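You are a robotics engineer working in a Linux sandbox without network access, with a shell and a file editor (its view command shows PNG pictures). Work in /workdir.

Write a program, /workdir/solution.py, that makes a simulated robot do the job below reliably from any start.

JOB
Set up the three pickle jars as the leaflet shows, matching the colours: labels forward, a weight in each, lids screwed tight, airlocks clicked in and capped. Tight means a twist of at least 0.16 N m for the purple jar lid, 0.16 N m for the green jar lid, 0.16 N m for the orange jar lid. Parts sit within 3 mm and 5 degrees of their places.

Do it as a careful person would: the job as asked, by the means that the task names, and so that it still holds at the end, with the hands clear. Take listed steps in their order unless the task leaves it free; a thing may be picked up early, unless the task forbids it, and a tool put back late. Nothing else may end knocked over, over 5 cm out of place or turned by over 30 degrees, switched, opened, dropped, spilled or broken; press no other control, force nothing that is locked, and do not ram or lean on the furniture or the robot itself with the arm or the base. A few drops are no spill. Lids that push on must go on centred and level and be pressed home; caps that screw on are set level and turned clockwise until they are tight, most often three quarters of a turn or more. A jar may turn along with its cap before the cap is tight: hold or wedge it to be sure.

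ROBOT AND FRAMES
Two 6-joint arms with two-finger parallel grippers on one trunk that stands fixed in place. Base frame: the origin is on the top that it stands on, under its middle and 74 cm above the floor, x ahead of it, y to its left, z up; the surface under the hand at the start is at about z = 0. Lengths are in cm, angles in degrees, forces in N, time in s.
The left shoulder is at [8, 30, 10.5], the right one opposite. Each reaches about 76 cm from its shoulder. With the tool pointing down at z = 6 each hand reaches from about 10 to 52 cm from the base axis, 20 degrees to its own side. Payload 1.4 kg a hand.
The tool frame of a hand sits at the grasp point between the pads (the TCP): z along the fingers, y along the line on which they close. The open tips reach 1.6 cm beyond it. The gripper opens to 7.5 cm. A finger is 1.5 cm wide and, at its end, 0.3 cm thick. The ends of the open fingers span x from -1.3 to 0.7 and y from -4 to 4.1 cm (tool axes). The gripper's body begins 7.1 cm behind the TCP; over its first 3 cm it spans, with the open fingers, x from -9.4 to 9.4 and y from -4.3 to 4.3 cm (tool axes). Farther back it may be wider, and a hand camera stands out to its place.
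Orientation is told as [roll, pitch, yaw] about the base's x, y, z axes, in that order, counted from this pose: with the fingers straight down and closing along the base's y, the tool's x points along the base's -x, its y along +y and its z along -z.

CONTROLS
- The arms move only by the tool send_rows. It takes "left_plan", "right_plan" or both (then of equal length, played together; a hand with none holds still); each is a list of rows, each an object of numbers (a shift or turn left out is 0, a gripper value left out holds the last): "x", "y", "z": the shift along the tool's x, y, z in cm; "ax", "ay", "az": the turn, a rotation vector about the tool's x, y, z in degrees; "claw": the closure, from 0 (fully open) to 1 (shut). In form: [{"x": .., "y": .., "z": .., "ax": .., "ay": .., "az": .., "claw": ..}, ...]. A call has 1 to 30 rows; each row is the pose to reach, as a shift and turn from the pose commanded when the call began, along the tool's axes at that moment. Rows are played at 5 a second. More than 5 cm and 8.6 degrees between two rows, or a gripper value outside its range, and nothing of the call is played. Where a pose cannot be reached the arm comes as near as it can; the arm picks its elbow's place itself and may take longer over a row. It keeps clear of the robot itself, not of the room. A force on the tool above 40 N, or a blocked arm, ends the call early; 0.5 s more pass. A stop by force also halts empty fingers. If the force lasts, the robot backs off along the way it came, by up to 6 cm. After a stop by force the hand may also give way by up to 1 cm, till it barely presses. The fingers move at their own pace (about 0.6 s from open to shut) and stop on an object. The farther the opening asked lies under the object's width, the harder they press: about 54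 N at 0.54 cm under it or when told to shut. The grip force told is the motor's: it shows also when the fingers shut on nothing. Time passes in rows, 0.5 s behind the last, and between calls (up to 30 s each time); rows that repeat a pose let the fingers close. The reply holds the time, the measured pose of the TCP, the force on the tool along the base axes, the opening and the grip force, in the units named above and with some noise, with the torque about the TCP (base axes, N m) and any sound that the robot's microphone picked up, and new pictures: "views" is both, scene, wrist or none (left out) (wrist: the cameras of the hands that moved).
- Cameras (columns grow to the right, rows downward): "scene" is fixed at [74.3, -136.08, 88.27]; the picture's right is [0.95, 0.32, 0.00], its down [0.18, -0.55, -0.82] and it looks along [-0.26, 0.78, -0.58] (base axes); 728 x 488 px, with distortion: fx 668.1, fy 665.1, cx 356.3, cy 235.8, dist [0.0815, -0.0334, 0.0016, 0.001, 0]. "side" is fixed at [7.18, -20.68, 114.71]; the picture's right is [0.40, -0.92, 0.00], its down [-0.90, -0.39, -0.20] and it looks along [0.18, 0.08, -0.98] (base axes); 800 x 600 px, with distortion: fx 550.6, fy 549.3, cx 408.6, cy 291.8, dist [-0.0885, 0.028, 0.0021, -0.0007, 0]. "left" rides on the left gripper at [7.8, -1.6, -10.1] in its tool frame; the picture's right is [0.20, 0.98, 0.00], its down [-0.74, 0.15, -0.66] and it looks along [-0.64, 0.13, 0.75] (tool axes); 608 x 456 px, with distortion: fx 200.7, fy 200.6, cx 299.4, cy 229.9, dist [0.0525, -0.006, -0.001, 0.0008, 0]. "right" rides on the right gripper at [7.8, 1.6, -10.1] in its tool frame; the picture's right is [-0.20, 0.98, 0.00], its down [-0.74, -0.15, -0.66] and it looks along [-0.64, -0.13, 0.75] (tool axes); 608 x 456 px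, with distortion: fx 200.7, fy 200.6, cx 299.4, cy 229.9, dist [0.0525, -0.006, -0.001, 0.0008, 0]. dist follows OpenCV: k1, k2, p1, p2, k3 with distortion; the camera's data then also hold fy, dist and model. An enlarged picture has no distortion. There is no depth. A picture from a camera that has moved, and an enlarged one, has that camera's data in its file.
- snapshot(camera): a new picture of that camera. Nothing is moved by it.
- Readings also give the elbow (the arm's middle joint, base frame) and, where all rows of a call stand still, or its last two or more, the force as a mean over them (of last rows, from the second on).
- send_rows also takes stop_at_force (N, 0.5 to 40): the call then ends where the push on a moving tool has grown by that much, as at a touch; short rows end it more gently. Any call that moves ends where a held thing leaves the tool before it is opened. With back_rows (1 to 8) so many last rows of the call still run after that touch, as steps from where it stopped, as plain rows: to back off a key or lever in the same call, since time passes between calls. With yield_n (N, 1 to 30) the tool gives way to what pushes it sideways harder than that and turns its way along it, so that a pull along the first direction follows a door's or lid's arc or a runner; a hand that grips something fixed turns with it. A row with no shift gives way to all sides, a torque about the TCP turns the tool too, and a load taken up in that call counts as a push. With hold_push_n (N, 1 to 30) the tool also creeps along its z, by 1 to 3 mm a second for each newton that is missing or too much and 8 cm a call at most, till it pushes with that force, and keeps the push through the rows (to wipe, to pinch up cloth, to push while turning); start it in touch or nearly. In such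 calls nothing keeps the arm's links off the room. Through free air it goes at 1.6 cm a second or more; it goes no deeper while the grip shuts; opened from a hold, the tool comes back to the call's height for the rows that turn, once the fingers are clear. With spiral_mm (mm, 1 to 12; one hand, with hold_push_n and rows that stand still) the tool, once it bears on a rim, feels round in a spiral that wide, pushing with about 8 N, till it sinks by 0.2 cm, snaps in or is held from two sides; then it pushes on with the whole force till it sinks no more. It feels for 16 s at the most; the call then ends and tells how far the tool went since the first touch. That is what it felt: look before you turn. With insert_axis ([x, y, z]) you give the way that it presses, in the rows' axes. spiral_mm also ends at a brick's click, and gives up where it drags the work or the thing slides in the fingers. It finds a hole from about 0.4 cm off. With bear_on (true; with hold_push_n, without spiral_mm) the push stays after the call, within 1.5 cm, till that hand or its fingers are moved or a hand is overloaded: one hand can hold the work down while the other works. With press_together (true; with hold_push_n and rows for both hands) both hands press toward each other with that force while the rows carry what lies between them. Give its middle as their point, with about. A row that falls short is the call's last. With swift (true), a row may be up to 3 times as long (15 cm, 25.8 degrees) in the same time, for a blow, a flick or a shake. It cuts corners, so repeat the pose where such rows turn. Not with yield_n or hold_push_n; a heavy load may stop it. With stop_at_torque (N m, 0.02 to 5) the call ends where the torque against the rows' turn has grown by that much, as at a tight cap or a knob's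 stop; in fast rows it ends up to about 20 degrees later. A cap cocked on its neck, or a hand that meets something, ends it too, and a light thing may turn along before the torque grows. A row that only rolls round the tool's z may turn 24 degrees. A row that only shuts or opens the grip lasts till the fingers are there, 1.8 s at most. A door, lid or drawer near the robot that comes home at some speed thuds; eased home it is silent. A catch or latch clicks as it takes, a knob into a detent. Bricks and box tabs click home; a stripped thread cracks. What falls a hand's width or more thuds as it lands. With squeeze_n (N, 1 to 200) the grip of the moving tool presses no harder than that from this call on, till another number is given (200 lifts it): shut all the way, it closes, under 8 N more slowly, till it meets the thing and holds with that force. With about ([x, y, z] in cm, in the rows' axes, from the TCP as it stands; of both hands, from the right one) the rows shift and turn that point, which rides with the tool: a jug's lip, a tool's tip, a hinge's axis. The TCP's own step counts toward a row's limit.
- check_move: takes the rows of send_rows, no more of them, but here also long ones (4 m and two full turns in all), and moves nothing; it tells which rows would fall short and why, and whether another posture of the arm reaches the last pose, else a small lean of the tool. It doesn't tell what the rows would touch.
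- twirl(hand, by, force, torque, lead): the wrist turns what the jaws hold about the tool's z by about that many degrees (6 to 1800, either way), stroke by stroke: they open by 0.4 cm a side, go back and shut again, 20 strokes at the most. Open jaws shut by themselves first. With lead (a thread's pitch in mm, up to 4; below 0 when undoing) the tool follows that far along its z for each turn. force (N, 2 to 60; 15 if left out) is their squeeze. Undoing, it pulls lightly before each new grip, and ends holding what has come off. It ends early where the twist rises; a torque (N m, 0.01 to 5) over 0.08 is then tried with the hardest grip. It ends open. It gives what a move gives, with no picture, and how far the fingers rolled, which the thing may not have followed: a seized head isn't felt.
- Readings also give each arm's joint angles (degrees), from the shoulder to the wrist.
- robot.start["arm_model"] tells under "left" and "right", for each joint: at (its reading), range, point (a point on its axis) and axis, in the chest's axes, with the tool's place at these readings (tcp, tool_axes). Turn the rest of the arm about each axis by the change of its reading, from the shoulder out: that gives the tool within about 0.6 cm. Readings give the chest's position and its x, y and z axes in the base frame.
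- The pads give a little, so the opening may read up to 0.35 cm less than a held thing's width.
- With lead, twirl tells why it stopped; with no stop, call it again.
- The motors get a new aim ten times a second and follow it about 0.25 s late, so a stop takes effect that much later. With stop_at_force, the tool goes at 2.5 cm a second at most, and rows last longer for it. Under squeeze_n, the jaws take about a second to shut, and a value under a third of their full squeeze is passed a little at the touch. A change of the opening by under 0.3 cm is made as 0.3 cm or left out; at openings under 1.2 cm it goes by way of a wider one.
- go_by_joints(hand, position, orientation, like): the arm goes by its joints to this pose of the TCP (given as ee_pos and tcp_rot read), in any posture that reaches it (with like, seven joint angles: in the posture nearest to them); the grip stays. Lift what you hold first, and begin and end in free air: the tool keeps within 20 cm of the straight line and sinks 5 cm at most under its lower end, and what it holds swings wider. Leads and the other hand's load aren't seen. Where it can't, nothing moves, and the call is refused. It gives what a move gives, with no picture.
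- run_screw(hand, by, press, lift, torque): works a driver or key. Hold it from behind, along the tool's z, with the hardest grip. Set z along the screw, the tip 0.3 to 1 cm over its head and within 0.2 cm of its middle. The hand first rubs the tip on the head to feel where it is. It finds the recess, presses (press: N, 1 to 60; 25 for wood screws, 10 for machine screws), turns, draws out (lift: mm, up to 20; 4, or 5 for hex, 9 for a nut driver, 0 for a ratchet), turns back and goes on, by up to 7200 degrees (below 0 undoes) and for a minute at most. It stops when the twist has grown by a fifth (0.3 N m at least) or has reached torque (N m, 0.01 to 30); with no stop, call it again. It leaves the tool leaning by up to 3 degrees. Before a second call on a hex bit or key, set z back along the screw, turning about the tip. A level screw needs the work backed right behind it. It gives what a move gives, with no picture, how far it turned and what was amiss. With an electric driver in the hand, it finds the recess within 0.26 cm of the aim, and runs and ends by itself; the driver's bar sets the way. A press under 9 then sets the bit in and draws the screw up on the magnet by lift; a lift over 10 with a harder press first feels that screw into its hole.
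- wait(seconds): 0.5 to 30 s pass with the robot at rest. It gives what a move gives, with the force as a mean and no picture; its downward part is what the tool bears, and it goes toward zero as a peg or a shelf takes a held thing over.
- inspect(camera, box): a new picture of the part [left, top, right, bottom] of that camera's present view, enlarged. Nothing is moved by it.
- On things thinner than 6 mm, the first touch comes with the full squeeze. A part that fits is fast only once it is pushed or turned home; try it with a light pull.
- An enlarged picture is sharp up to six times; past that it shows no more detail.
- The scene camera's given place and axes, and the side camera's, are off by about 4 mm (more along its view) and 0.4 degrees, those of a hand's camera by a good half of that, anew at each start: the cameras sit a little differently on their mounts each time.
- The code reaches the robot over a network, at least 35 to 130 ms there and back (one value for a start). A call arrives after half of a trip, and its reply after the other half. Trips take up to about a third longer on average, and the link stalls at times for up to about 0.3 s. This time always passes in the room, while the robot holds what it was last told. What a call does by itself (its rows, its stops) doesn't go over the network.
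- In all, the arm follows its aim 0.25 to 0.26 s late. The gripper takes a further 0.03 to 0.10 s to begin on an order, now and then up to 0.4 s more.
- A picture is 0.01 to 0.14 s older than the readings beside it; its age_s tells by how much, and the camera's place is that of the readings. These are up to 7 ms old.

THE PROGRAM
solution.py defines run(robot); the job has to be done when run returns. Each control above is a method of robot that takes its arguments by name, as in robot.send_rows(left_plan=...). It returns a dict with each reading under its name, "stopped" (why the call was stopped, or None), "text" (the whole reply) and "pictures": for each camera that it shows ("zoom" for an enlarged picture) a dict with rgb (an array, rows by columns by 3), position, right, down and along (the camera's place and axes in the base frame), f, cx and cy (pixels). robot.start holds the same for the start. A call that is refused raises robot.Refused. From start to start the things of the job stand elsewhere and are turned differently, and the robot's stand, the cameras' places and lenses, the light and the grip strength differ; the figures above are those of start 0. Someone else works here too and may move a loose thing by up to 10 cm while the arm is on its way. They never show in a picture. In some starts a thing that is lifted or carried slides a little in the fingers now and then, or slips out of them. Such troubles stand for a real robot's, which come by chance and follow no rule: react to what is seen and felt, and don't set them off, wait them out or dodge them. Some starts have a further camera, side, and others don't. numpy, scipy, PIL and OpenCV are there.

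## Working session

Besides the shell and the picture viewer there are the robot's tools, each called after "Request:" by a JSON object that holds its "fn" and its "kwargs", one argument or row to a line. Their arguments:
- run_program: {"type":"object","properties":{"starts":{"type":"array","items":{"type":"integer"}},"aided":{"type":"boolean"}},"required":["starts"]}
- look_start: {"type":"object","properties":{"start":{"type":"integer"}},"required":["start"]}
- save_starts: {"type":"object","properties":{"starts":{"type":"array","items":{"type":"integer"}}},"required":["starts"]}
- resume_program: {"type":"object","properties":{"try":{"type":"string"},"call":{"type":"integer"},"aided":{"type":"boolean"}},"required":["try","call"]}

Start 0 reads:
t: 0.0
left_ee_pos: [39.9, 29.74, 13.17]
left_tcp_rot: [-0.3, -0.3, 0.2]
left_contact_force: [-0.3, -0.4, -0.3]
left_ft_torque: [-0.01, -0.02, -0.01]
left_grip_width: 7.51
left_finger_force: 0.0
left_joint angles: [0.2, 24.9, 0.0, 72.5, 82.3, 89.7, 0.5]
left_elbow: [19.11, 29.92, 34.41]
right_ee_pos: [17.98, -53.13, 13.08]
right_tcp_rot: [-0.4, 0.2, -0.3]
right_contact_force: [0.5, 0.0, 0.1]
right_ft_torque: [-0.01, 0.02, -0.02]
right_grip_width: 7.51
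right_finger_force: 0.0
right_joint angles: [-54.5, 2.3, 0.0, 101.0, 76.6, 90.4, -54.2]
right_elbow: [7.82, -32.48, 36.91]
chest position: [0.01, -0.0, 10.5]
chest axes: [[1.0, 0.0, 0.0], [0.0, 1.0, 0.0], [0.0, 0.0, 1.0]]
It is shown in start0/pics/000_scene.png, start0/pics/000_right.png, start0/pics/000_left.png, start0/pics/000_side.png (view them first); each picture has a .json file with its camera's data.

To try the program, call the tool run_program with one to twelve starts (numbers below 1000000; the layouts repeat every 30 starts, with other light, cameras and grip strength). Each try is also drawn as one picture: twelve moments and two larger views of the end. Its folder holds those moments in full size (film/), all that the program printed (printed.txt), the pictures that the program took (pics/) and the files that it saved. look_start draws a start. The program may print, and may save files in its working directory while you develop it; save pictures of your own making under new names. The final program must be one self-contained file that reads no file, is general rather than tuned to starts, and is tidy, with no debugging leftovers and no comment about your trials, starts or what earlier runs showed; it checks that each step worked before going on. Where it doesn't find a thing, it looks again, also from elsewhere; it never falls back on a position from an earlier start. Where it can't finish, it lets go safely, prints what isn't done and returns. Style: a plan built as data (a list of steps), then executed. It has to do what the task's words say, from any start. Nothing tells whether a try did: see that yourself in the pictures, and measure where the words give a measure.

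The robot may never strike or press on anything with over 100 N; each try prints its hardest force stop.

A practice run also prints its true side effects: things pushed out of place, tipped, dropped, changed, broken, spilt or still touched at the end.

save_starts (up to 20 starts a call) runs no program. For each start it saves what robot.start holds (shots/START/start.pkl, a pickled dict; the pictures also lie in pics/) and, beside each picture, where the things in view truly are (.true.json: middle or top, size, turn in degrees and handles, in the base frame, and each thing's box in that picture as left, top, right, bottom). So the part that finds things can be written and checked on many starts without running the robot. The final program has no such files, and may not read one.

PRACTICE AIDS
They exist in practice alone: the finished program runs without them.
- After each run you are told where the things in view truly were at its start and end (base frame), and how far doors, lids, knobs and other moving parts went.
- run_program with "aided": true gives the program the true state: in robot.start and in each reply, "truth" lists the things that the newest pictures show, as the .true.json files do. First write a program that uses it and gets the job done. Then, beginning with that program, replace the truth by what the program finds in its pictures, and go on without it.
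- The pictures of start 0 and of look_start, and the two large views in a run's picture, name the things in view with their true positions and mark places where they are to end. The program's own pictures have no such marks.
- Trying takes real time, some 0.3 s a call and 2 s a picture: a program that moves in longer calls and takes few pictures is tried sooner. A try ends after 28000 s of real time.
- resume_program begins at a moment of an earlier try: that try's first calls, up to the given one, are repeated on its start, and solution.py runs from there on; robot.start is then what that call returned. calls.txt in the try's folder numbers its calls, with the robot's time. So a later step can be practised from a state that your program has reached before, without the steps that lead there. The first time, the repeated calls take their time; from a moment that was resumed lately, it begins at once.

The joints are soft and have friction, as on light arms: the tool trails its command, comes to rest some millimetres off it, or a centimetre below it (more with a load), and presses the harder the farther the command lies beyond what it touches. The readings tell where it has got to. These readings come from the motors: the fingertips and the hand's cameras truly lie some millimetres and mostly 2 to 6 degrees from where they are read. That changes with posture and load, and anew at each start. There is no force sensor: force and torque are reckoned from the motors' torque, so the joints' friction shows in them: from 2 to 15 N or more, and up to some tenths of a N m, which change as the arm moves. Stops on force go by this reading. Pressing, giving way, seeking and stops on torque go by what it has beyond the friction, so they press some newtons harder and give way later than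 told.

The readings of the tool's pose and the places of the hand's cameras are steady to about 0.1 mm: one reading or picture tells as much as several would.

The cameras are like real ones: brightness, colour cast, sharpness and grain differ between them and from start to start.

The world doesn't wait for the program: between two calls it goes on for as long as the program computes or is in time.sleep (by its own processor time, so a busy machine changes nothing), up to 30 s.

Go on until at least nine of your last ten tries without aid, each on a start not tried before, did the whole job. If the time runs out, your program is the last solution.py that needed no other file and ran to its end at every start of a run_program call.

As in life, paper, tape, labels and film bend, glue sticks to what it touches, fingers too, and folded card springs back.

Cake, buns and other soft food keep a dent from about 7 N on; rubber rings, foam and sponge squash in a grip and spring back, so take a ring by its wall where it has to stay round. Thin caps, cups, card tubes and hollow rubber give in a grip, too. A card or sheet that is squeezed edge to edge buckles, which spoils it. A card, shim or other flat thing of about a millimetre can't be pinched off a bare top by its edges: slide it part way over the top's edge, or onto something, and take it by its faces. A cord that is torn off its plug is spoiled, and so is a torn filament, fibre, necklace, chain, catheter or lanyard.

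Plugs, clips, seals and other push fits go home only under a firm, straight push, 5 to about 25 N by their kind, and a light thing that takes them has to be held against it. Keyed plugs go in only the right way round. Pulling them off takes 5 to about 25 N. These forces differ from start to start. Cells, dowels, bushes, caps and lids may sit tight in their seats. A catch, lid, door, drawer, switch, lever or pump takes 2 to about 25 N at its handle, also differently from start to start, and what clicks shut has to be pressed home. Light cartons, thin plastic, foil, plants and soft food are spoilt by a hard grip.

```bash
cd /workdir; ls -laR . | head -50; cat start0/pics/*.json; nproc; free -g; python3 -c "import numpy, scipy, cv2, PIL; print(numpy.__version__, scipy.__version__, cv2.__version__, PIL.__version__)"; python3 --version; pip list 2>/dev/null
```

```text
.:
total 16
drwxr-xr-x  4 agent agent 4096 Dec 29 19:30 .
drwxr-xr-x 22 root  root  4096 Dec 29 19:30 ..
drwxr-xr-x  2 agent agent 4096 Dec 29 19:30 pics
drwxr-xr-x  3 agent agent 4096 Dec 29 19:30 start0

./pics:
total 8
drwxr-xr-x 2 agent agent 4096 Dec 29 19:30 .
drwxr-xr-x 4 agent agent 4096 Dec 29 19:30 ..

./start0:
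total 12
drwxr-xr-x 3 agent agent 4096 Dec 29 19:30 .
drwxr-xr-x 4 agent agent 4096 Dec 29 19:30 ..
drwxr-xr-x 2 agent agent 4096 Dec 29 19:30 pics

./start0/pics:
total 1992
drwxr-xr-x 2 agent agent   4096 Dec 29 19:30 .
drwxr-xr-x 3 agent agent   4096 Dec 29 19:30 ..
-rw-r--r-- 1 agent agent    273 Jan  1  1970 000_left.json
-rw-r--r-- 1 agent agent 362772 Jan  1  1970 000_left.png
-rw-r--r-- 1 agent agent    273 Jan  1  1970 000_right.json
-rw-r--r-- 1 agent agent 429600 Jan  1  1970 000_right.png
-rw-r--r-- 1 agent agent    271 Jan  1  1970 000_scene.json
-rw-r--r-- 1 agent agent 561581 Jan  1  1970 000_scene.png
-rw-r--r-- 1 agent agent    271 Jan  1  1970 000_side.json
-rw-r--r-- 1 agent agent 653712 Jan  1  1970 000_side.png
{"position": [32.05, 28.23, 23.22], "right": [-0.2065, 0.9784, -0.0066], "down": [0.7354, 0.1596, 0.6586], "along": [0.6454, 0.1312, -0.7525], "f": 200.7, "cx": 299.4, "cy": 229.9, "fy": 200.6, "dist": [0.0525, -0.006, -0.001, 0.0008, 0], "model": "radial", "age_s": 0.025}{"position": [10.19, -51.39, 23.14], "right": [0.2085, 0.978, -0.008], "down": [0.7406, -0.1526, 0.6544], "along": [0.6388, -0.1424, -0.7561], "f": 200.7, "cx": 299.4, "cy": 229.9, "fy": 200.6, "dist": [0.0525, -0.006, -0.001, 0.0008, 0], "model": "radial", "age_s": 0.054}{"position": [74.3, -136.08, 88.27], "right": [0.948, 0.3183, 0.0], "down": [0.1833, -0.5458, -0.8176], "along": [-0.2603, 0.7751, -0.5758], "f": 668.1, "cx": 356.3, "cy": 235.8, "fy": 665.1, "dist": [0.0815, -0.0334, 0.0016, 0.001, 0], "model": "radial", "age_s": 0.085}{"position": [7.18, -20.68, 114.71], "right": [0.3967, -0.918, 0.0], "down": [-0.9001, -0.389, -0.1962], "along": [0.1801, 0.0778, -0.9806], "f": 550.6, "cx": 408.6, "cy": 291.8, "fy": 549.3, "dist": [-0.0885, 0.028, 0.0021, -0.0007, 0], "model":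 "radial", "age_s": 0.08}2
               total        used        free      shared  buff/cache   available
Mem:               3           0           3           0           0           3
Swap:              0           0           0
2.3.5 1.16.1 4.12.0 12.3.0
Python 3.13.15
```

View /workdir/start0/pics/000_scene.png

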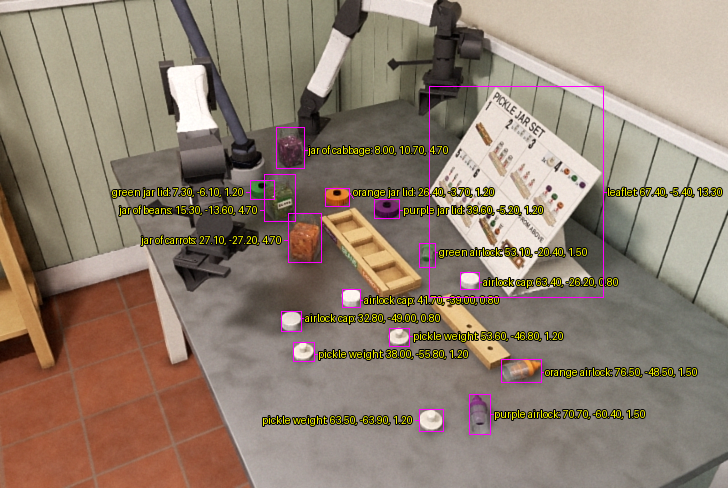

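View /workdir/start0/pics/000_side.png

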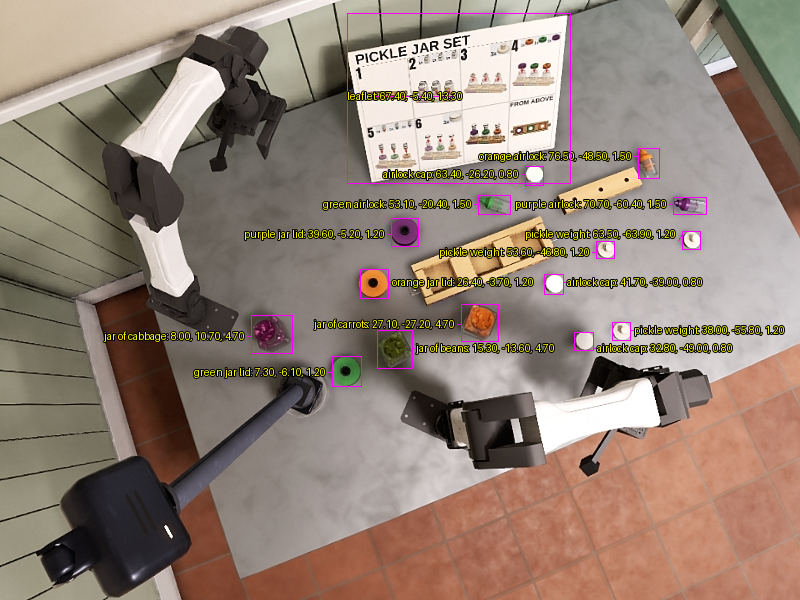

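View /workdir/start0/pics/000_left.png

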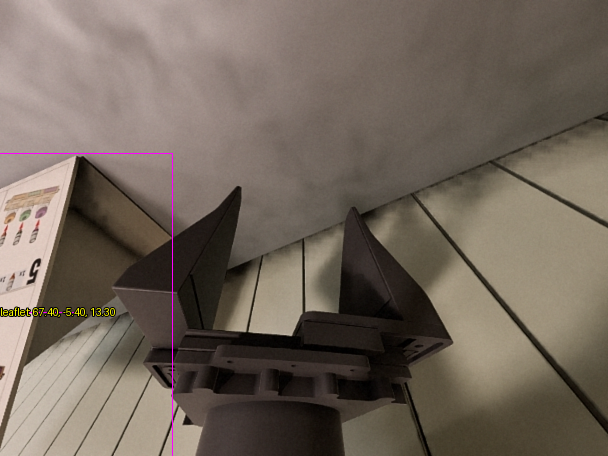

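View /workdir/start0/pics/000_right.png

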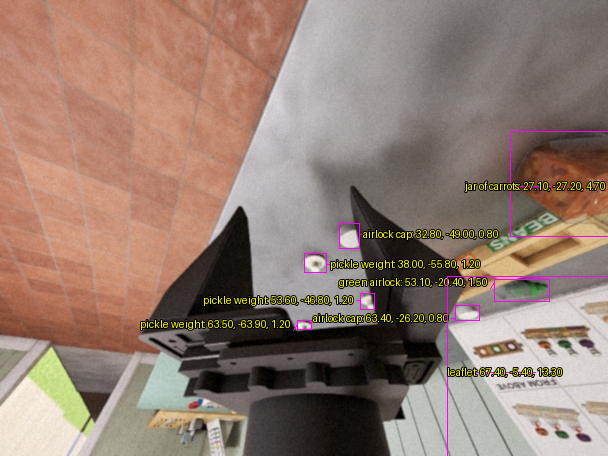

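Request:
{"fn": "save_starts", "kwargs": {
  "starts": [0,1,2,3,4,5,6,7,8,9,10,11,12,13,14,15,16,17,18,19]
}}

```text
shots/0: start.pkl, pics/000_scene.true.json, pics/000_right.true.json, pics/000_left.true.json, pics/000_side.true.json
shots/1: start.pkl, pics/000_scene.true.json, pics/000_right.true.json, pics/000_left.true.json, pics/000_side.true.json
shots/2: start.pkl, pics/000_scene.true.json, pics/000_right.true.json, pics/000_left.true.json, pics/000_side.true.json
shots/3: start.pkl, pics/000_scene.true.json, pics/000_right.true.json, pics/000_left.true.json, pics/000_side.true.json
shots/4: start.pkl, pics/000_scene.true.json, pics/000_right.true.json, pics/000_left.true.json, pics/000_side.true.json
shots/5: start.pkl, pics/000_scene.true.json, pics/000_right.true.json, pics/000_left.true.json, pics/000_side.true.json
shots/6: start.pkl, pics/000_scene.true.json, pics/000_right.true.json, pics/000_left.true.json, pics/000_side.true.json
shots/7: start.pkl, pics/000_scene.true.json, pics/000_right.true.json, pics/000_left.true.json, pics/000_side.true.json
shots/8: start.pkl, pics/000_scene.true.json, pics/000_right.true.json, pics/000_left.true.json, pics/000_side.true.json
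shots/9: start.pkl, pics/000_scene.true.json, pics/000_right.true.json, pics/000_left.true.json, pics/000_side.true.json
shots/10: start.pkl, pics/000_scene.true.json, pics/000_right.true.json, pics/000_left.true.json, pics/000_side.true.json
shots/11: start.pkl, pics/000_scene.true.json, pics/000_right.true.json, pics/000_left.true.json, pics/000_side.true.json
shots/12: start.pkl, pics/000_scene.true.json, pics/000_right.true.json, pics/000_left.true.json, pics/000_side.true.json
shots/13: start.pkl, pics/000_scene.true.json, pics/000_right.true.json, pics/000_left.true.json, pics/000_side.true.json
shots/14: start.pkl, pics/000_scene.true.json, pics/000_right.true.json, pics/000_left.true.json, pics/000_side.true.json
shots/15: start.pkl, pics/000_scene.true.json, pics/000_right.true.json, pics/000_left.true.json, pics/000_side.true.json
shots/16: start.pkl, pics/000_scene.true.json, pics/000_right.true.json, pics/000_left.true.json, pics/000_side.true.json
shots/17: start.pkl, pics/000_scene.true.json, pics/000_right.true.json, pics/000_left.true.json, pics/000_side.true.json
shots/18: start.pkl, pics/000_scene.true.json, pics/000_right.true.json, pics/000_left.true.json, pics/000_side.true.json
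shots/19: start.pkl, pics/000_scene.true.json, pics/000_right.true.json, pics/000_left.true.json, pics/000_side.true.json
```

```bash
cd /workdir; ls -R shots | head -40; cat shots/0/pics/*side*.true.json
```

```text
shots:
0
1
10
11
12
13
14
15
16
17
18
19
2
3
4
5
6
7
8
9

shots/0:
pics
start.pkl

shots/0/pics:
000_left.json
000_left.png
000_left.true.json
000_right.json
000_right.png
000_right.true.json
000_scene.json
000_scene.png
000_scene.true.json
000_side.json
000_side.png
000_side.true.json

{"time_s": 0.0, "things": [{"name": "jar of cabbage", "centre": [8.0, 10.7, 4.7], "size": [5.6, 5.6, 9.4], "yaw": 140.0, "tilt": 0, "foot_top_z": [0.0, 9.4], "box": [251, 315, 292, 353]}, {"name": "pickle weight", "centre": [53.6, -46.8, 1.2], "size": [3.8, 3.8, 2.4], "yaw": 169.0, "tilt": 0, "foot_top_z": [0.0, 2.5], "box": [596, 241, 614, 258]}, {"name": "airlock cap", "centre": [63.4, -26.2, 0.8], "size": [3.8, 3.8, 1.6], "yaw": 118.0, "tilt": 0, "foot_top_z": [0.0, 1.6], "box": [525, 166, 543, 185]}, {"name": "jar of beans", "centre": [15.3, -13.6, 4.7], "size": [5.6, 5.6, 9.4], "yaw": 51.0, "tilt": 0, "foot_top_z": [0.0, 9.4], "box": [377, 330, 412, 368]}, {"name": "pickle weight", "centre": [38.0, -55.8, 1.2], "size": [3.8, 3.8, 2.4], "yaw": -143.0, "tilt": 0, "foot_top_z": [0.0, 2.5], "box": [612, 322, 630, 340]}, {"name": "airlock cap", "centre": [41.7, -39.0, 0.8], "size": [3.8, 3.8, 1.6], "yaw": -31.0, "tilt": 0, "foot_top_z": [0.0, 1.6], "box": [544, 274, 563, 294]}, {"name": "jar of carrots", "centre": [27.1, -27.2, 4.7], "size": [5.6, 5.6, 9.4], "yaw": -179.0, "tilt": 0, "foot_top_z": [0.0, 9.4], "box": [461, 304, 498, 341]}, {"name": "pickle weight", "centre": [63.5, -63.9, 1.2], "size": [3.8, 3.8, 2.4], "yaw": 16.0, "tilt": 0, "foot_top_z": [0.0, 2.5], "box":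 [682, 231, 700, 249]}, {"name": "airlock cap", "centre": [32.8, -49.0, 0.8], "size": [3.8, 3.8, 1.6], "yaw": 42.0, "tilt": 0, "foot_top_z": [0.0, 1.6], "box": [574, 332, 593, 350]}, {"name": "purple jar lid", "centre": [39.6, -5.2, 1.2], "size": [5.8, 5.8, 2.4], "yaw": -95.0, "tilt": 0, "foot_top_z": [0.0, 2.4], "box": [391, 218, 418, 246]}, {"name": "purple airlock", "centre": [70.7, -60.4, 1.5], "size": [3.0, 3.0, 6.7], "yaw": -75.0, "tilt": 90, "foot_top_z": [0.0, 3.0], "box": [673, 197, 706, 214]}, {"name": "green jar lid", "centre": [7.3, -6.1, 1.2], "size": [5.8, 5.8, 2.4], "yaw": -118.0, "tilt": 0, "foot_top_z": [0.0, 2.4], "box": [332, 356, 361, 386]}, {"name": "green airlock", "centre": [53.1, -20.4, 1.5], "size": [3.0, 3.0, 6.7], "yaw": -85.0, "tilt": 90, "foot_top_z": [0.0, 3.0], "box": [478, 195, 510, 214]}, {"name": "orange jar lid", "centre": [26.4, -3.7, 1.2], "size": [5.8, 5.8, 2.4], "yaw": -146.0, "tilt": 0, "foot_top_z": [0.0, 2.4], "box": [360, 269, 388, 298]}, {"name": "orange airlock", "centre": [76.5, -48.5, 1.5], "size": [3.0, 3.0, 6.7], "yaw": -142.0, "tilt": 90, "foot_top_z": [0.0, 3.0], "box": [638, 148, 659, 178]}, {"name": "leaflet", "centre": [67.4, -5.4, 13.3], "size": [42.0, 19.3, 26.5], "yaw": -55.0, "tilt": 0, "foot_top_z": [0.0, 26.5], "box": [347, 13, 570, 183]}]}
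```

```bash
cd /workdir; python3 -c "
import pickle, numpy as np
s=pickle.load(open('shots/0/start.pkl','rb'))
def show(d,ind=0):
    for k,v in d.items():
        if isinstance(v,dict): print(' '*ind,k,':'); show(v,ind+2)
        elif isinstance(v,np.ndarray): print(' '*ind,k,v.shape,v.dtype)
        else: print(' '*ind,k,repr(v)[:1500])
show(s)
"
python3 -c "
from PIL import Image
ims=[Image.open(f'/workdir/shots/{i}/pics/000_side.png') for i in range(20)]
for k in range(0,20,4):
    W=Image.new('RGB',(1600,1200))
    for j in range(4): W.paste(ims[k+j],((j%2)*800,(j//2)*600))
    W.save(f'/tmp/side{k}.png')
ims=[Image.open(f'/workdir/shots/{i}/pics/000_scene.png') for i in range(20)]
for k in range(0,20,4):
    W=Image.new('RGB',(1456,976))
    for j in range(4): W.paste(ims[k+j],((j%2)*728,(j//2)*488))
    W.save(f'/tmp/scene{k}.png')
"
```

```text
 stopped None
 text 't: 0.0\nleft_ee_pos: [39.9, 29.74, 13.17]\nleft_tcp_rot: [-0.3, -0.3, 0.2]\nleft_contact_force: [-0.3, -0.4, -0.3]\nleft_ft_torque: [-0.01, -0.02, -0.01]\nleft_grip_width: 7.51\nleft_finger_force: 0.0\nleft_joint angles: [0.2, 24.9, 0.0, 72.5, 82.3, 89.7, 0.5]\nleft_elbow: [19.11, 29.92, 34.41]\nright_ee_pos: [17.98, -53.13, 13.08]\nright_tcp_rot: [-0.4, 0.2, -0.3]\nright_contact_force: [0.5, 0.0, 0.1]\nright_ft_torque: [-0.01, 0.02, -0.02]\nright_grip_width: 7.51\nright_finger_force: 0.0\nright_joint angles: [-54.5, 2.3, 0.0, 101.0, 76.6, 90.4, -54.2]\nright_elbow: [7.82, -32.48, 36.91]\nchest position: [0.01, -0.0, 10.5]\nchest axes: [[1.0, 0.0, 0.0], [0.0, 1.0, 0.0], [0.0, 0.0, 1.0]]'
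 t 0.0
 left_ee_pos [39.9, 29.74, 13.17]
 left_tcp_rot [-0.3, -0.3, 0.2]
 left_contact_force [-0.3, -0.4, -0.3]
 left_ft_torque [-0.01, -0.02, -0.01]
 left_grip_width 7.51
 left_finger_force 0.0
 left_joint angles [0.2, 24.9, 0.0, 72.5, 82.3, 89.7, 0.5]
 left_elbow [19.11, 29.92, 34.41]
 right_ee_pos [17.98, -53.13, 13.08]
 right_tcp_rot [-0.4, 0.2, -0.3]
 right_contact_force [0.5, 0.0, 0.1]
 right_ft_torque [-0.01, 0.02, -0.02]
 right_grip_width 7.51
 right_finger_force 0.0
 right_joint angles [-54.5, 2.3, 0.0, 101.0, 76.6, 90.4, -54.2]
 right_elbow [7.82, -32.48, 36.91]
 chest position [0.01, -0.0, 10.5]
 chest axes [[1.0, 0.0, 0.0], [0.0, 1.0, 0.0], [0.0, 0.0, 1.0]]
 pictures :
   scene :
     position (3,) float64
     right (3,) float64
     down (3,) float64
     along (3,) float64
     f 668.1
     cx 356.3
     cy 235.8
     fy 665.1
     dist (5,) float64
     model 'radial'
     age_s 0.085
     rgb (488, 728, 3) uint8
   right :
     position (3,) float64
     right (3,) float64
     down (3,) float64
     along (3,) float64
     f 200.7
     cx 299.4
     cy 229.9
     fy 200.6
     dist (5,) float64
     model 'radial'
     age_s 0.054
     rgb (456, 608, 3) uint8
   left :
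     position (3,) float64
     right (3,) float64
     down (3,) float64
     along (3,) float64
     f 200.7
     cx 299.4
     cy 229.9
     fy 200.6
     dist (5,) float64
     model 'radial'
     age_s 0.025
     rgb (456, 608, 3) uint8
   side :
     position (3,) float64
     right (3,) float64
     down (3,) float64
     along (3,) float64
     f 550.6
     cx 408.6
     cy 291.8
     fy 549.3
     dist (5,) float64
     model 'radial'
     age_s 0.08
     rgb (600, 800, 3) uint8
 arm_model :
   left :
     at [0.25, 24.93, 0.0, 72.52, 82.29, 89.69, 0.46]
     range [[-148.0, 173.0], [-88.0, 118.0], [0.0, 0.0], [2.0, 175.0], [-88.0, 88.0], [2.0, 178.0], [-118.0, 118.0]]
     point [[6.0, 30.0, -4.09], [8.0, 29.99, 0.0], [8.0, 29.99, 0.0], [19.13, 29.94, 23.94], [44.2, 29.83, 26.72], [48.18, 29.82, 19.33], [44.25, 29.82, 15.79]]
     axis [[0.0, 0.0, -1.0], [0.0043, 1.0, 0.0], [0.0, 0.0, 0.0], [0.0043, 1.0, 0.0], [0.0043, 1.0, 0.0], [1.0, -0.0043, 0.0045], [-0.0044, 0.0054, 1.0]]
     slides [False, False, False, False, False, False, False]
     tcp [39.9, 29.73, 2.67]
     tool_axes [[-1.0, -0.0036, -0.0044], [-0.0036, 1.0, -0.0054], [0.0044, -0.0054, -1.0]]
   right :
     at [-54.5, 2.32, 0.0, 100.95, 76.56, 90.4, -54.17]
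     range [[-148.0, 173.0], [-88.0, 118.0], [0.0, 0.0], [2.0, 175.0], [-88.0, 88.0], [2.0, 178.0], [-118.0, 118.0]]
     point [[6.0, -30.0, -4.09], [7.16, -31.63, 0.0], [7.16, -31.63, 0.0], [7.78, -32.5, 26.38], [22.43, -53.03, 26.6], [24.74, -56.27, 19.21], [22.43, -53.07, 15.67]]
     axis [[0.0, 0.0, 1.0], [0.8141, 0.5807, 0.0], [0.0, 0.0, 0.0], [0.8141, 0.5807, 0.0], [0.8141, 0.5807, 0.0], [-0.5807, 0.8141, -0.003], [-0.0039, -0.0065, -1.0]]
     slides [False, False, False, False, False, False, False]
     tcp [17.98, -53.13, 2.59]
     tool_axes [[-1.0, 0.0058, 0.0038], [0.0058, 1.0, -0.0065], [-0.0039, -0.0065, -1.0]]
```

View /tmp/side0.png

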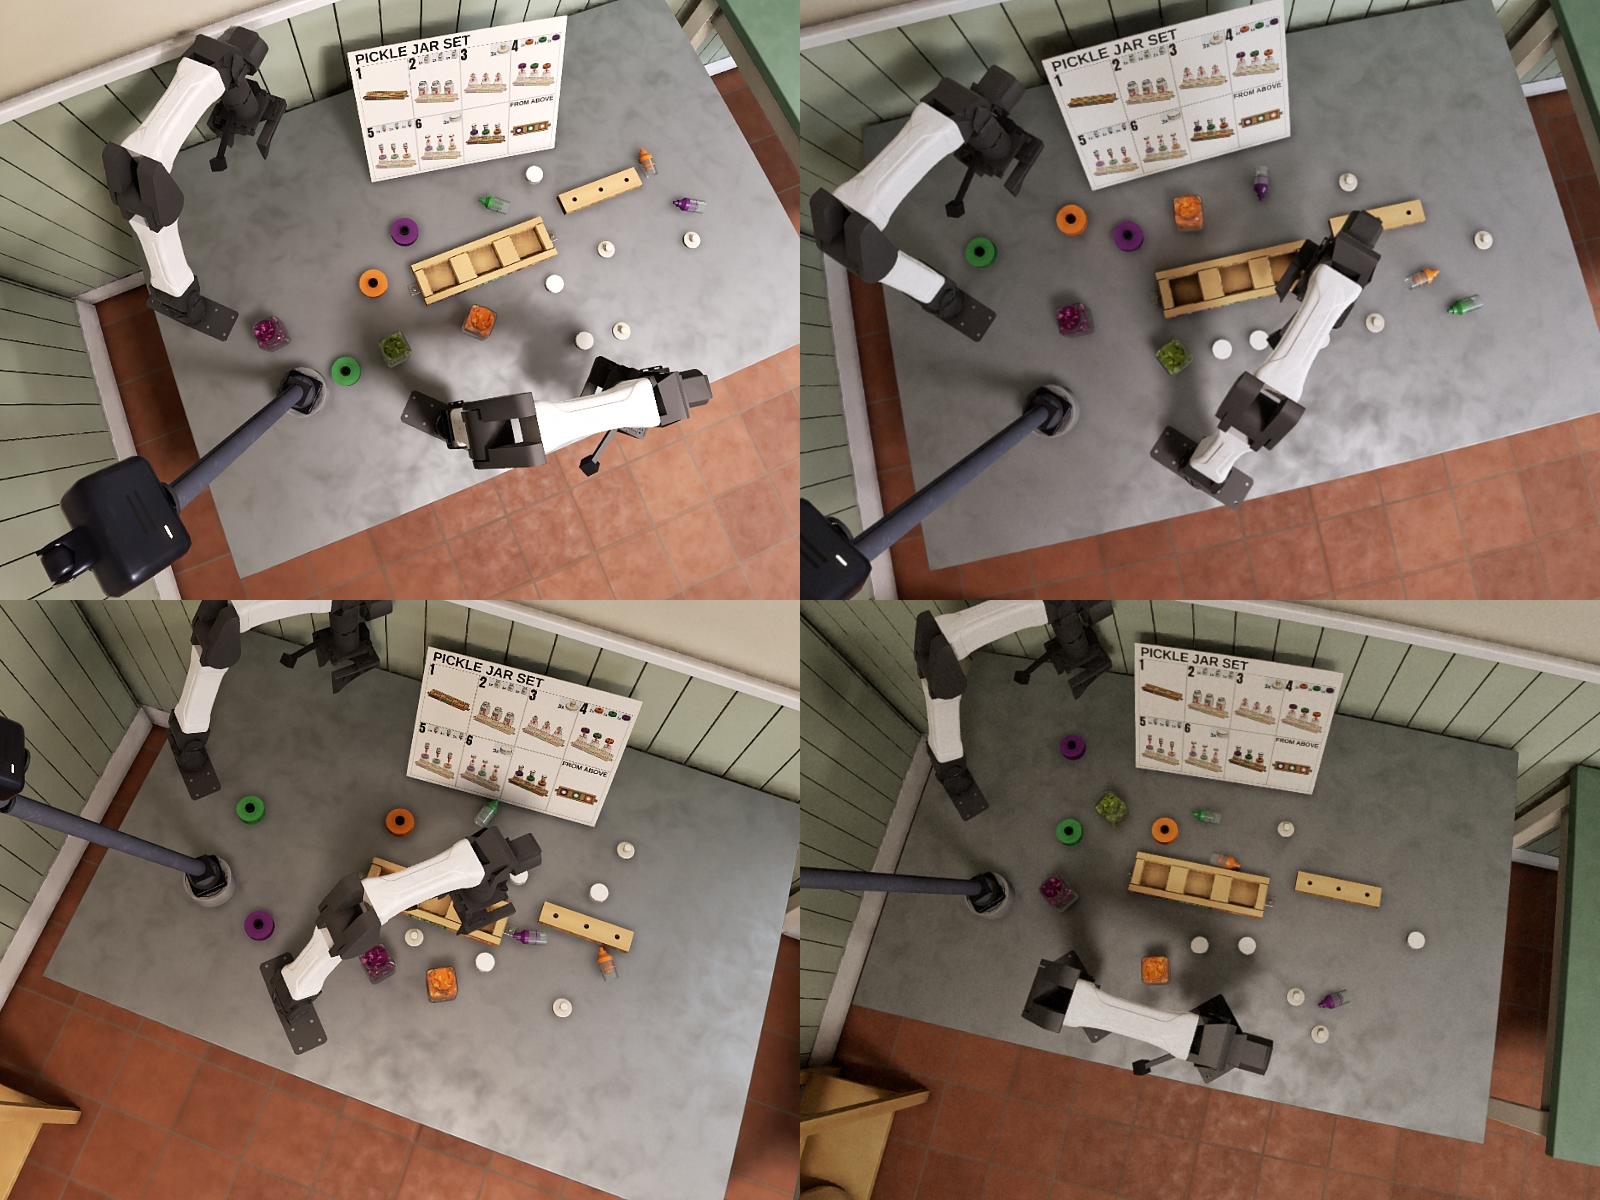

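View /tmp/scene0.png

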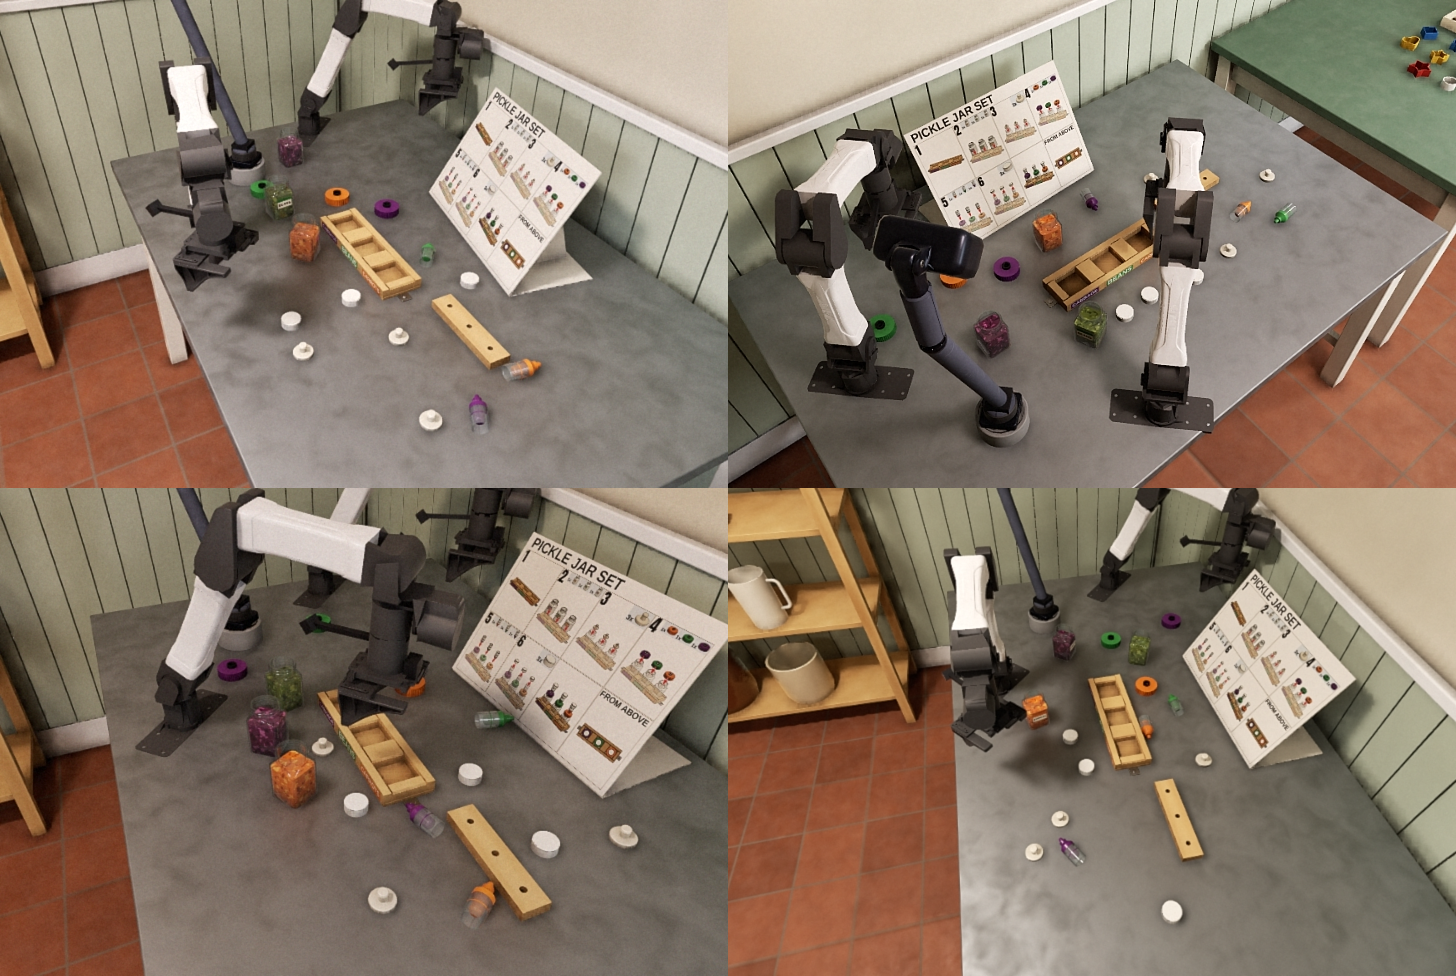

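Request:
{"fn": "save_starts", "kwargs": {
  "starts": [20,21,22,23,24,25,26,27,28,29,30,31,32,33,34,35,36,37,38,39]
}}

```text
shots/20: start.pkl, pics/000_scene.true.json, pics/000_right.true.json, pics/000_left.true.json, pics/000_side.true.json
shots/21: start.pkl, pics/000_scene.true.json, pics/000_right.true.json, pics/000_left.true.json, pics/000_side.true.json
shots/22: start.pkl, pics/000_scene.true.json, pics/000_right.true.json, pics/000_left.true.json, pics/000_side.true.json
shots/23: start.pkl, pics/000_scene.true.json, pics/000_right.true.json, pics/000_left.true.json, pics/000_side.true.json
shots/24: start.pkl, pics/000_scene.true.json, pics/000_right.true.json, pics/000_left.true.json, pics/000_side.true.json
shots/25: start.pkl, pics/000_scene.true.json, pics/000_right.true.json, pics/000_left.true.json, pics/000_side.true.json
shots/26: start.pkl, pics/000_scene.true.json, pics/000_right.true.json, pics/000_left.true.json, pics/000_side.true.json
shots/27: start.pkl, pics/000_scene.true.json, pics/000_right.true.json, pics/000_left.true.json, pics/000_side.true.json
shots/28: start.pkl, pics/000_scene.true.json, pics/000_right.true.json, pics/000_left.true.json, pics/000_side.true.json
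shots/29: start.pkl, pics/000_scene.true.json, pics/000_right.true.json, pics/000_left.true.json, pics/000_side.true.json
shots/30: start.pkl, pics/000_scene.true.json, pics/000_right.true.json, pics/000_left.true.json, pics/000_side.true.json
shots/31: start.pkl, pics/000_scene.true.json, pics/000_right.true.json, pics/000_left.true.json, pics/000_side.true.json
shots/32: start.pkl, pics/000_scene.true.json, pics/000_right.true.json, pics/000_left.true.json, pics/000_side.true.json
shots/33: start.pkl, pics/000_scene.true.json, pics/000_right.true.json, pics/000_left.true.json, pics/000_side.true.json
shots/34: start.pkl, pics/000_scene.true.json, pics/000_right.true.json, pics/000_left.true.json, pics/000_side.true.json
shots/35: start.pkl, pics/000_scene.true.json, pics/000_right.true.json, pics/000_left.true.json, pics/000_side.true.json
shots/36: start.pkl, pics/000_scene.true.json, pics/000_right.true.json, pics/000_left.true.json, pics/000_side.true.json
shots/37: start.pkl, pics/000_scene.true.json, pics/000_right.true.json, pics/000_left.true.json, pics/000_side.true.json
shots/38: start.pkl, pics/000_scene.true.json, pics/000_right.true.json, pics/000_left.true.json, pics/000_side.true.json
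shots/39: start.pkl, pics/000_scene.true.json, pics/000_right.true.json, pics/000_left.true.json, pics/000_side.true.json
```

```bash
cd /workdir; cat > solution.py <<'E'
from PIL import Image
def run(robot):
    def z(cam,box,name):
        r=robot.inspect(camera=cam,box=box)
        p=r['pictures']['zoom']
        print(name,{k:(v.shape if k=='rgb' else v) for k,v in p.items()}, r.keys())
        Image.fromarray(p['rgb']).save(name+'.png')
    z('side',[340,10,580,190],'z_leaf')
    z('side',[345,50,465,140],'z_leaf1')
    z('side',[450,20,570,110],'z_leaf2')
    z('side',[355,100,475,190],'z_leaf3')
    z('side',[450,85,570,175],'z_leaf4')
    z('side',[400,195,570,320],'z_rack')
    z('side',[550,130,710,250],'z_strip')
    z('scene',[310,195,440,310],'z_srack')
    z('scene',[410,280,550,440],'z_sstrip')
    z('scene',[240,120,360,270],'z_sjars')
    z('scene',[270,280,410,370],'z_sw')
    print(robot.start['text'])
    print(dir(robot))
E
```

```text
(no output)
```

Request:
{"fn": "run_program", "kwargs": {
  "starts": [0],
  "aided": true
}}

```text
start 0: the program ran to its end; ended at 3 s after 11 calls; force stops 0; side effects: none; picture: runs/003_start0/film.png
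truly, at the start (base frame, cm): jar of cabbage middle [8.0, 10.7, 4.7], turned 140.0 degrees; pickle weight middle [53.6, -46.8, 1.2], turned 169.0 degrees; airlock cap middle [63.4, -26.2, 0.8], turned 118.0 degrees; jar of beans middle [15.3, -13.6, 4.7], turned 51.0 degrees; pickle weight middle [38.0, -55.8, 1.2], turned -143.0 degrees; airlock cap middle [41.7, -39.0, 0.8], turned -31.0 degrees; jar of carrots middle [27.1, -27.2, 4.7], turned -179.0 degrees; pickle weight middle [63.5, -63.9, 1.2], turned 16.0 degrees; airlock cap middle [32.8, -49.0, 0.8], turned 42.0 degrees; purple jar lid middle [39.6, -5.2, 1.2], turned -95.0 degrees; purple airlock middle [70.7, -60.4, 1.5], turned -75.0 degrees; green jar lid middle [7.3, -6.1, 1.2], turned -118.0 degrees; green airlock middle [53.1, -20.4, 1.5], turned -85.0 degrees; orange jar lid middle [26.4, -3.7, 1.2], turned -146.0 degrees; orange airlock middle [76.5, -48.5, 1.5], turned -142.0 degrees; leaflet middle [67.4, -5.4, 13.3], turned -55.0 degrees
truly, at the end (base frame, cm): jar of cabbage middle [8.0, 10.7, 4.7], turned 140.0 degrees; pickle weight middle [53.6, -46.8, 1.2], turned 169.0 degrees; airlock cap middle [63.4, -26.2, 0.8], turned 118.0 degrees; jar of beans middle [15.3, -13.6, 4.7], turned 51.0 degrees; pickle weight middle [38.0, -55.8, 1.2], turned -143.0 degrees; airlock cap middle [41.7, -39.0, 0.8], turned -31.0 degrees; jar of carrots middle [27.1, -27.2, 4.7], turned -179.0 degrees; pickle weight middle [63.5, -63.9, 1.2], turned 16.0 degrees; airlock cap middle [32.8, -49.0, 0.8], turned 42.0 degrees; purple jar lid middle [39.6, -5.2, 1.2], turned -95.0 degrees; purple airlock middle [70.7, -60.4, 1.5], turned -75.0 degrees; green jar lid middle [7.3, -6.1, 1.2], turned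 -118.0 degrees; green airlock middle [53.1, -20.4, 1.5], turned -85.0 degrees; orange jar lid middle [26.4, -3.7, 1.2], turned -146.0 degrees; orange airlock middle [76.5, -48.5, 1.5], turned -142.0 degrees; leaflet middle [67.4, -5.4, 13.3], turned -55.0 degrees
 'down': array([ 0.1833, -0.5458, -0.8176]), 'along': array([-0.2603,  0.7751, -0.5758]), 'f': 2810.2, 'cx': 285.5, 'cy': 172.4, 'age_s': 0.09, 'rgb': (485, 728, 3)} dict_keys(['stopped', 'text', '4.21 times; it has an f, cx and cy of its own', 'truth', 'pictures'])
z_sstrip {'position': array([  74.3 , -136.08,   88.27]), 'right': array([0.948 , 0.3183, 0.    ]), 'down': array([ 0.1833, -0.5458, -0.8176]), 'along': array([-0.2603,  0.7751, -0.5758]), 'f': 2036.5, 'cx': -10.0, 'cy': -134.2, 'age_s': 0.122, 'rgb': (485, 728, 3)} dict_keys(['stopped', 'text', '3.05 times; it has an f, cx and cy of its own', 'truth', 'pictures'])
z_sjars {'position': array([  74.3 , -136.08,   88.27]), 'right': array([0.948 , 0.3183, 0.    ]), 'down': array([ 0.1833, -0.5458, -0.8176]), 'along': array([-0.2603,  0.7751, -0.5758]), 'f': 2154.6, 'cx': 545.1, 'cy': 374.4, 'age_s': 0.108, 'rgb': (485, 728, 3)} dict_keys(['stopped', 'text', '3.22 times; it has an f, cx and cy of its own', 'truth', 'pictures'])
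z_sw {'position': array([  74.3 , -136.08,   88.27]), 'right': array([0.948 , 0.3183, 0.    ]), 'down': array([ 0.1833, -0.5458, -0.8176]), 'along': array([-0.2603,  0.7751, -0.5758]), 'f': 3478.0, 'cx': 448.6, 'cy': -222.3, 'age_s': 0.084, 'rgb': (485, 728, 3)} dict_keys(['stopped', 'text', '5.21 times; it has an f, cx and cy of its own', 'truth', 'pictures'])
t: 0.0
left_ee_pos: [39.9, 29.74, 13.17]
left_tcp_rot: [-0.3, -0.3, 0.2]
left_contact_force: [-0.3, -0.4, -0.3]
left_ft_torque: [-0.01, -0.02, -0.01]
left_grip_width: 7.51
left_finger_force: 0.0
left_joint angles: [0.2, 24.9, 0.0, 72.5, 82.3, 89.7, 0.5]
left_elbow: [19.11, 29.92, 34.41]
right_ee_pos: [17.98, -53.13, 13.08]
right_tcp_rot: [-0.4, 0.2, -0.3]
right_contact_force: [0.5, 0.0, 0.1]
right_ft_torque: [-0.01, 0.02, -0.02]
right_grip_width: 7.51
right_finger_force: 0.0
right_joint angles: [-54.5, 2.3, 0.0, 101.0, 76.6, 90.4, -54.2]
right_elbow: [7.82, -32.48, 36.91]
chest position: [0.01, -0.0, 10.5]
chest axes: [[1.0, 0.0, 0.0], [0.0, 1.0, 0.0], [0.0, 0.0, 1.0]]
['Refused', '__class__', '__delattr__', '__dict__', '__dir__', '__doc__', '__eq__', '__firstlineno__', '__format__', '__ge__', '__getattr__', '__getattribute__', '__getstate__', '__gt__', '__hash__', '__init__', '__init_subclass__', '__le__', '__lt__', '__module__', '__ne__', '__new__', '__reduce__', '__reduce_ex__', '__repr__', '__setattr__', '__sizeof__', '__static_attributes__', '__str__', '__subclasshook__', '__weakref__', '_answer', '_n', 'start']
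```

```bash
cd /workdir; ls -R runs | head -80; cat runs/003_start0/calls.txt; head -c 1500 runs/003_start0/printed.txt
```

```text
runs:
003_start0

runs/003_start0:
calls.txt
film
film.png
pics
printed.txt
solution.py
z_leaf.png
z_leaf1.png
z_leaf2.png
z_leaf3.png
z_leaf4.png
z_rack.png
z_sjars.png
z_srack.png
z_sstrip.png
z_strip.png
z_sw.png

runs/003_start0/film:
00_0s.png
01_0s.png
02_0s.png
03_0s.png
04_0s.png
05_0s.png
06_3s.png
07_3s.png
08_3s.png
09_3s.png
10_3s.png
11_3s.png

runs/003_start0/pics:
000_left.json
000_left.png
000_right.json
000_right.png
000_scene.json
000_scene.png
000_side.json
000_side.png
001_zoom.json
001_zoom.png
002_zoom.json
002_zoom.png
003_zoom.json
003_zoom.png
004_zoom.json
004_zoom.png
005_zoom.json
005_zoom.png
006_zoom.json
006_zoom.png
007_zoom.json
007_zoom.png
008_zoom.json
008_zoom.png
009_zoom.json
009_zoom.png
010_zoom.json
010_zoom.png
011_zoom.json
011_zoom.png
1 0.1 s inspect
2 0.4 s inspect
3 0.7 s inspect
4 1.1 s inspect
5 1.4 s inspect
6 1.8 s inspect
7 2.1 s inspect
8 2.5 s inspect
9 2.8 s inspect
10 3.1 s inspect
11 3.4 s inspect
z_leaf {'position': array([  7.18, -20.68, 114.71]), 'right': array([ 0.3967, -0.918 ,  0.    ]), 'down': array([-0.9001, -0.389 , -0.1962]), 'along': array([ 0.1801,  0.0778, -0.9806]), 'f': 1744.4, 'cx': 230.3, 'cy': 926.3, 'age_s': 0.103, 'rgb': (602, 800, 3)} dict_keys(['stopped', 'text', '3.17 times; it has an f, cx and cy of its own', 'truth', 'pictures'])
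z_leaf1 {'position': array([  7.18, -20.68, 114.71]), 'right': array([ 0.3967, -0.918 ,  0.    ]), 'down': array([-0.9001, -0.389 , -0.1962]), 'along': array([ 0.1801,  0.0778, -0.9806]), 'f': 3523.0, 'cx': 422.9, 'cy': 1583.3, 'age_s': 0.078, 'rgb': (602, 800, 3)} dict_keys(['stopped', 'text', '6.40 times; it has an f, cx and cy of its own', 'truth', 'pictures'])
z_leaf2 {'position': array([  7.18, -20.68, 114.71]), 'right': array([ 0.3967, -0.918 ,  0.    ]), 'down': array([-0.9001, -0.389 , -0.1962]), 'along': array([ 0.1801,  0.0778, -0.9806]), 'f': 3417.8, 'cx': -247.1, 'cy': 1746.5, 'age_s': 0.064, 'rgb': (602, 800, 3)} dict_keys(['stopped', 'text', '6.21 times; it has an f, cx and cy of its own', 'truth', 'pictures'])
z_leaf3 {'position': array([  7.18, -20.68, 114.71]), 'right': array([ 0.3967, -0.918 ,  0.    ]), 'down': array([-0.9001, -0.389 , -0.1962]), 'along': array([ 0.1801,  0.0778, -0.9806]), 'f': 3576.2, 'cx': 357.2, 'cy': 1266.9, 'age_s': 0.06, 'rgb': (602, 800, 3)} dict_keys(['stopped', 'text', '6.50 times; it has an f, cx and cy of its own', 'truth', 'pictures'])
z_leaf4 {'position': array([  7.18
```

View /workdir/runs/003_start0/film.png

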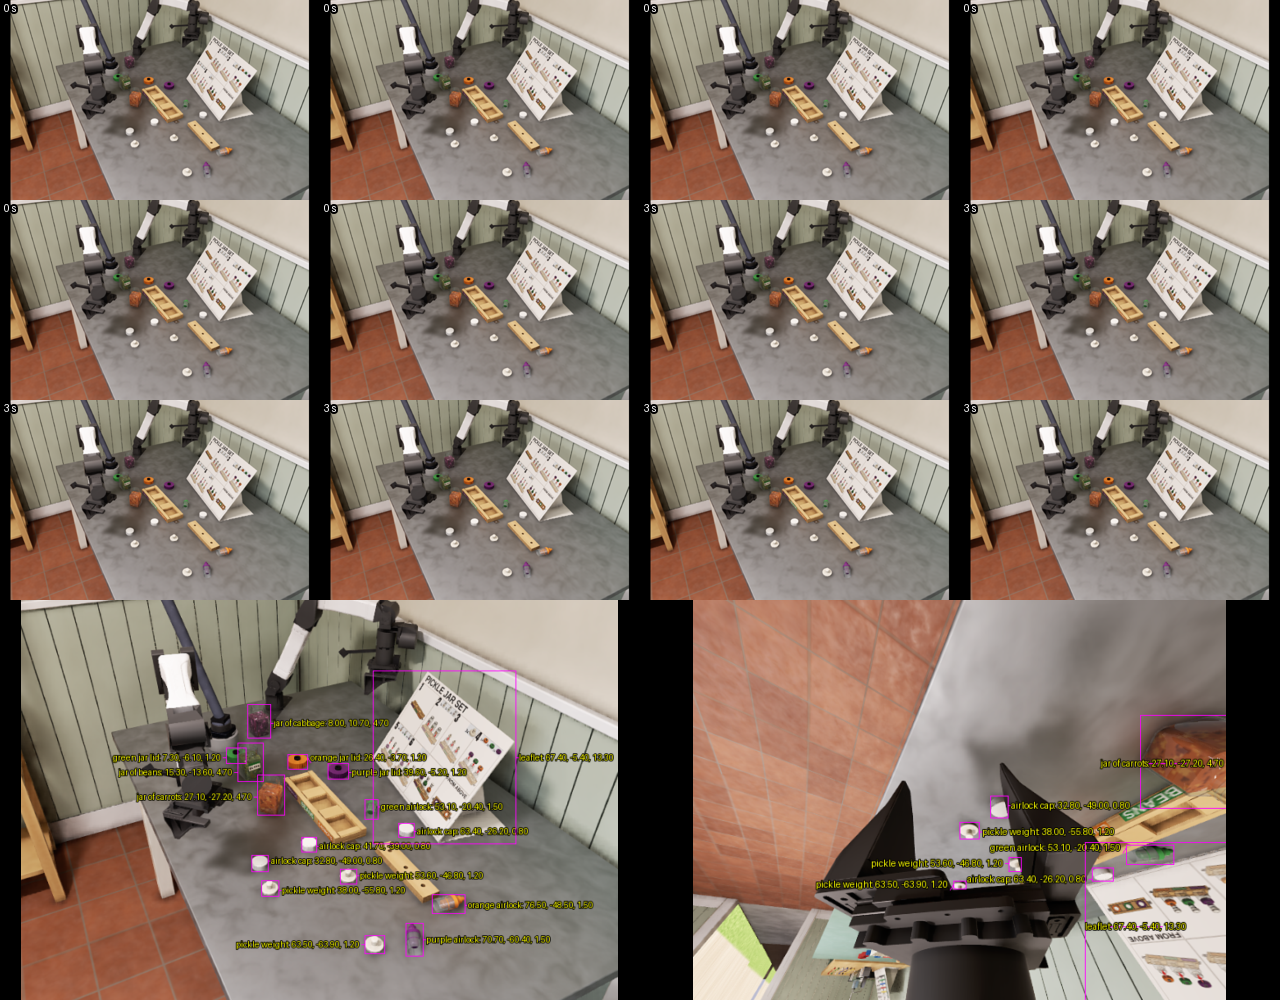

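```bash
cd /workdir/runs/003_start0; python3 -c "
from PIL import Image
def m(names,out):
    W=Image.new('RGB',(1600,1204))
    for j,n in enumerate(names): W.paste(Image.open(n+'.png'),((j%2)*800,(j//2)*602))
    W.save(out)
m(['z_leaf1','z_leaf2','z_leaf3','z_leaf4'],'/tmp/a.png')
m(['z_rack','z_strip','z_srack','z_sstrip'],'/tmp/b.png')
m(['z_sjars','z_sw','z_leaf'],'/tmp/c.png')
"
```

```text
(no output)
```

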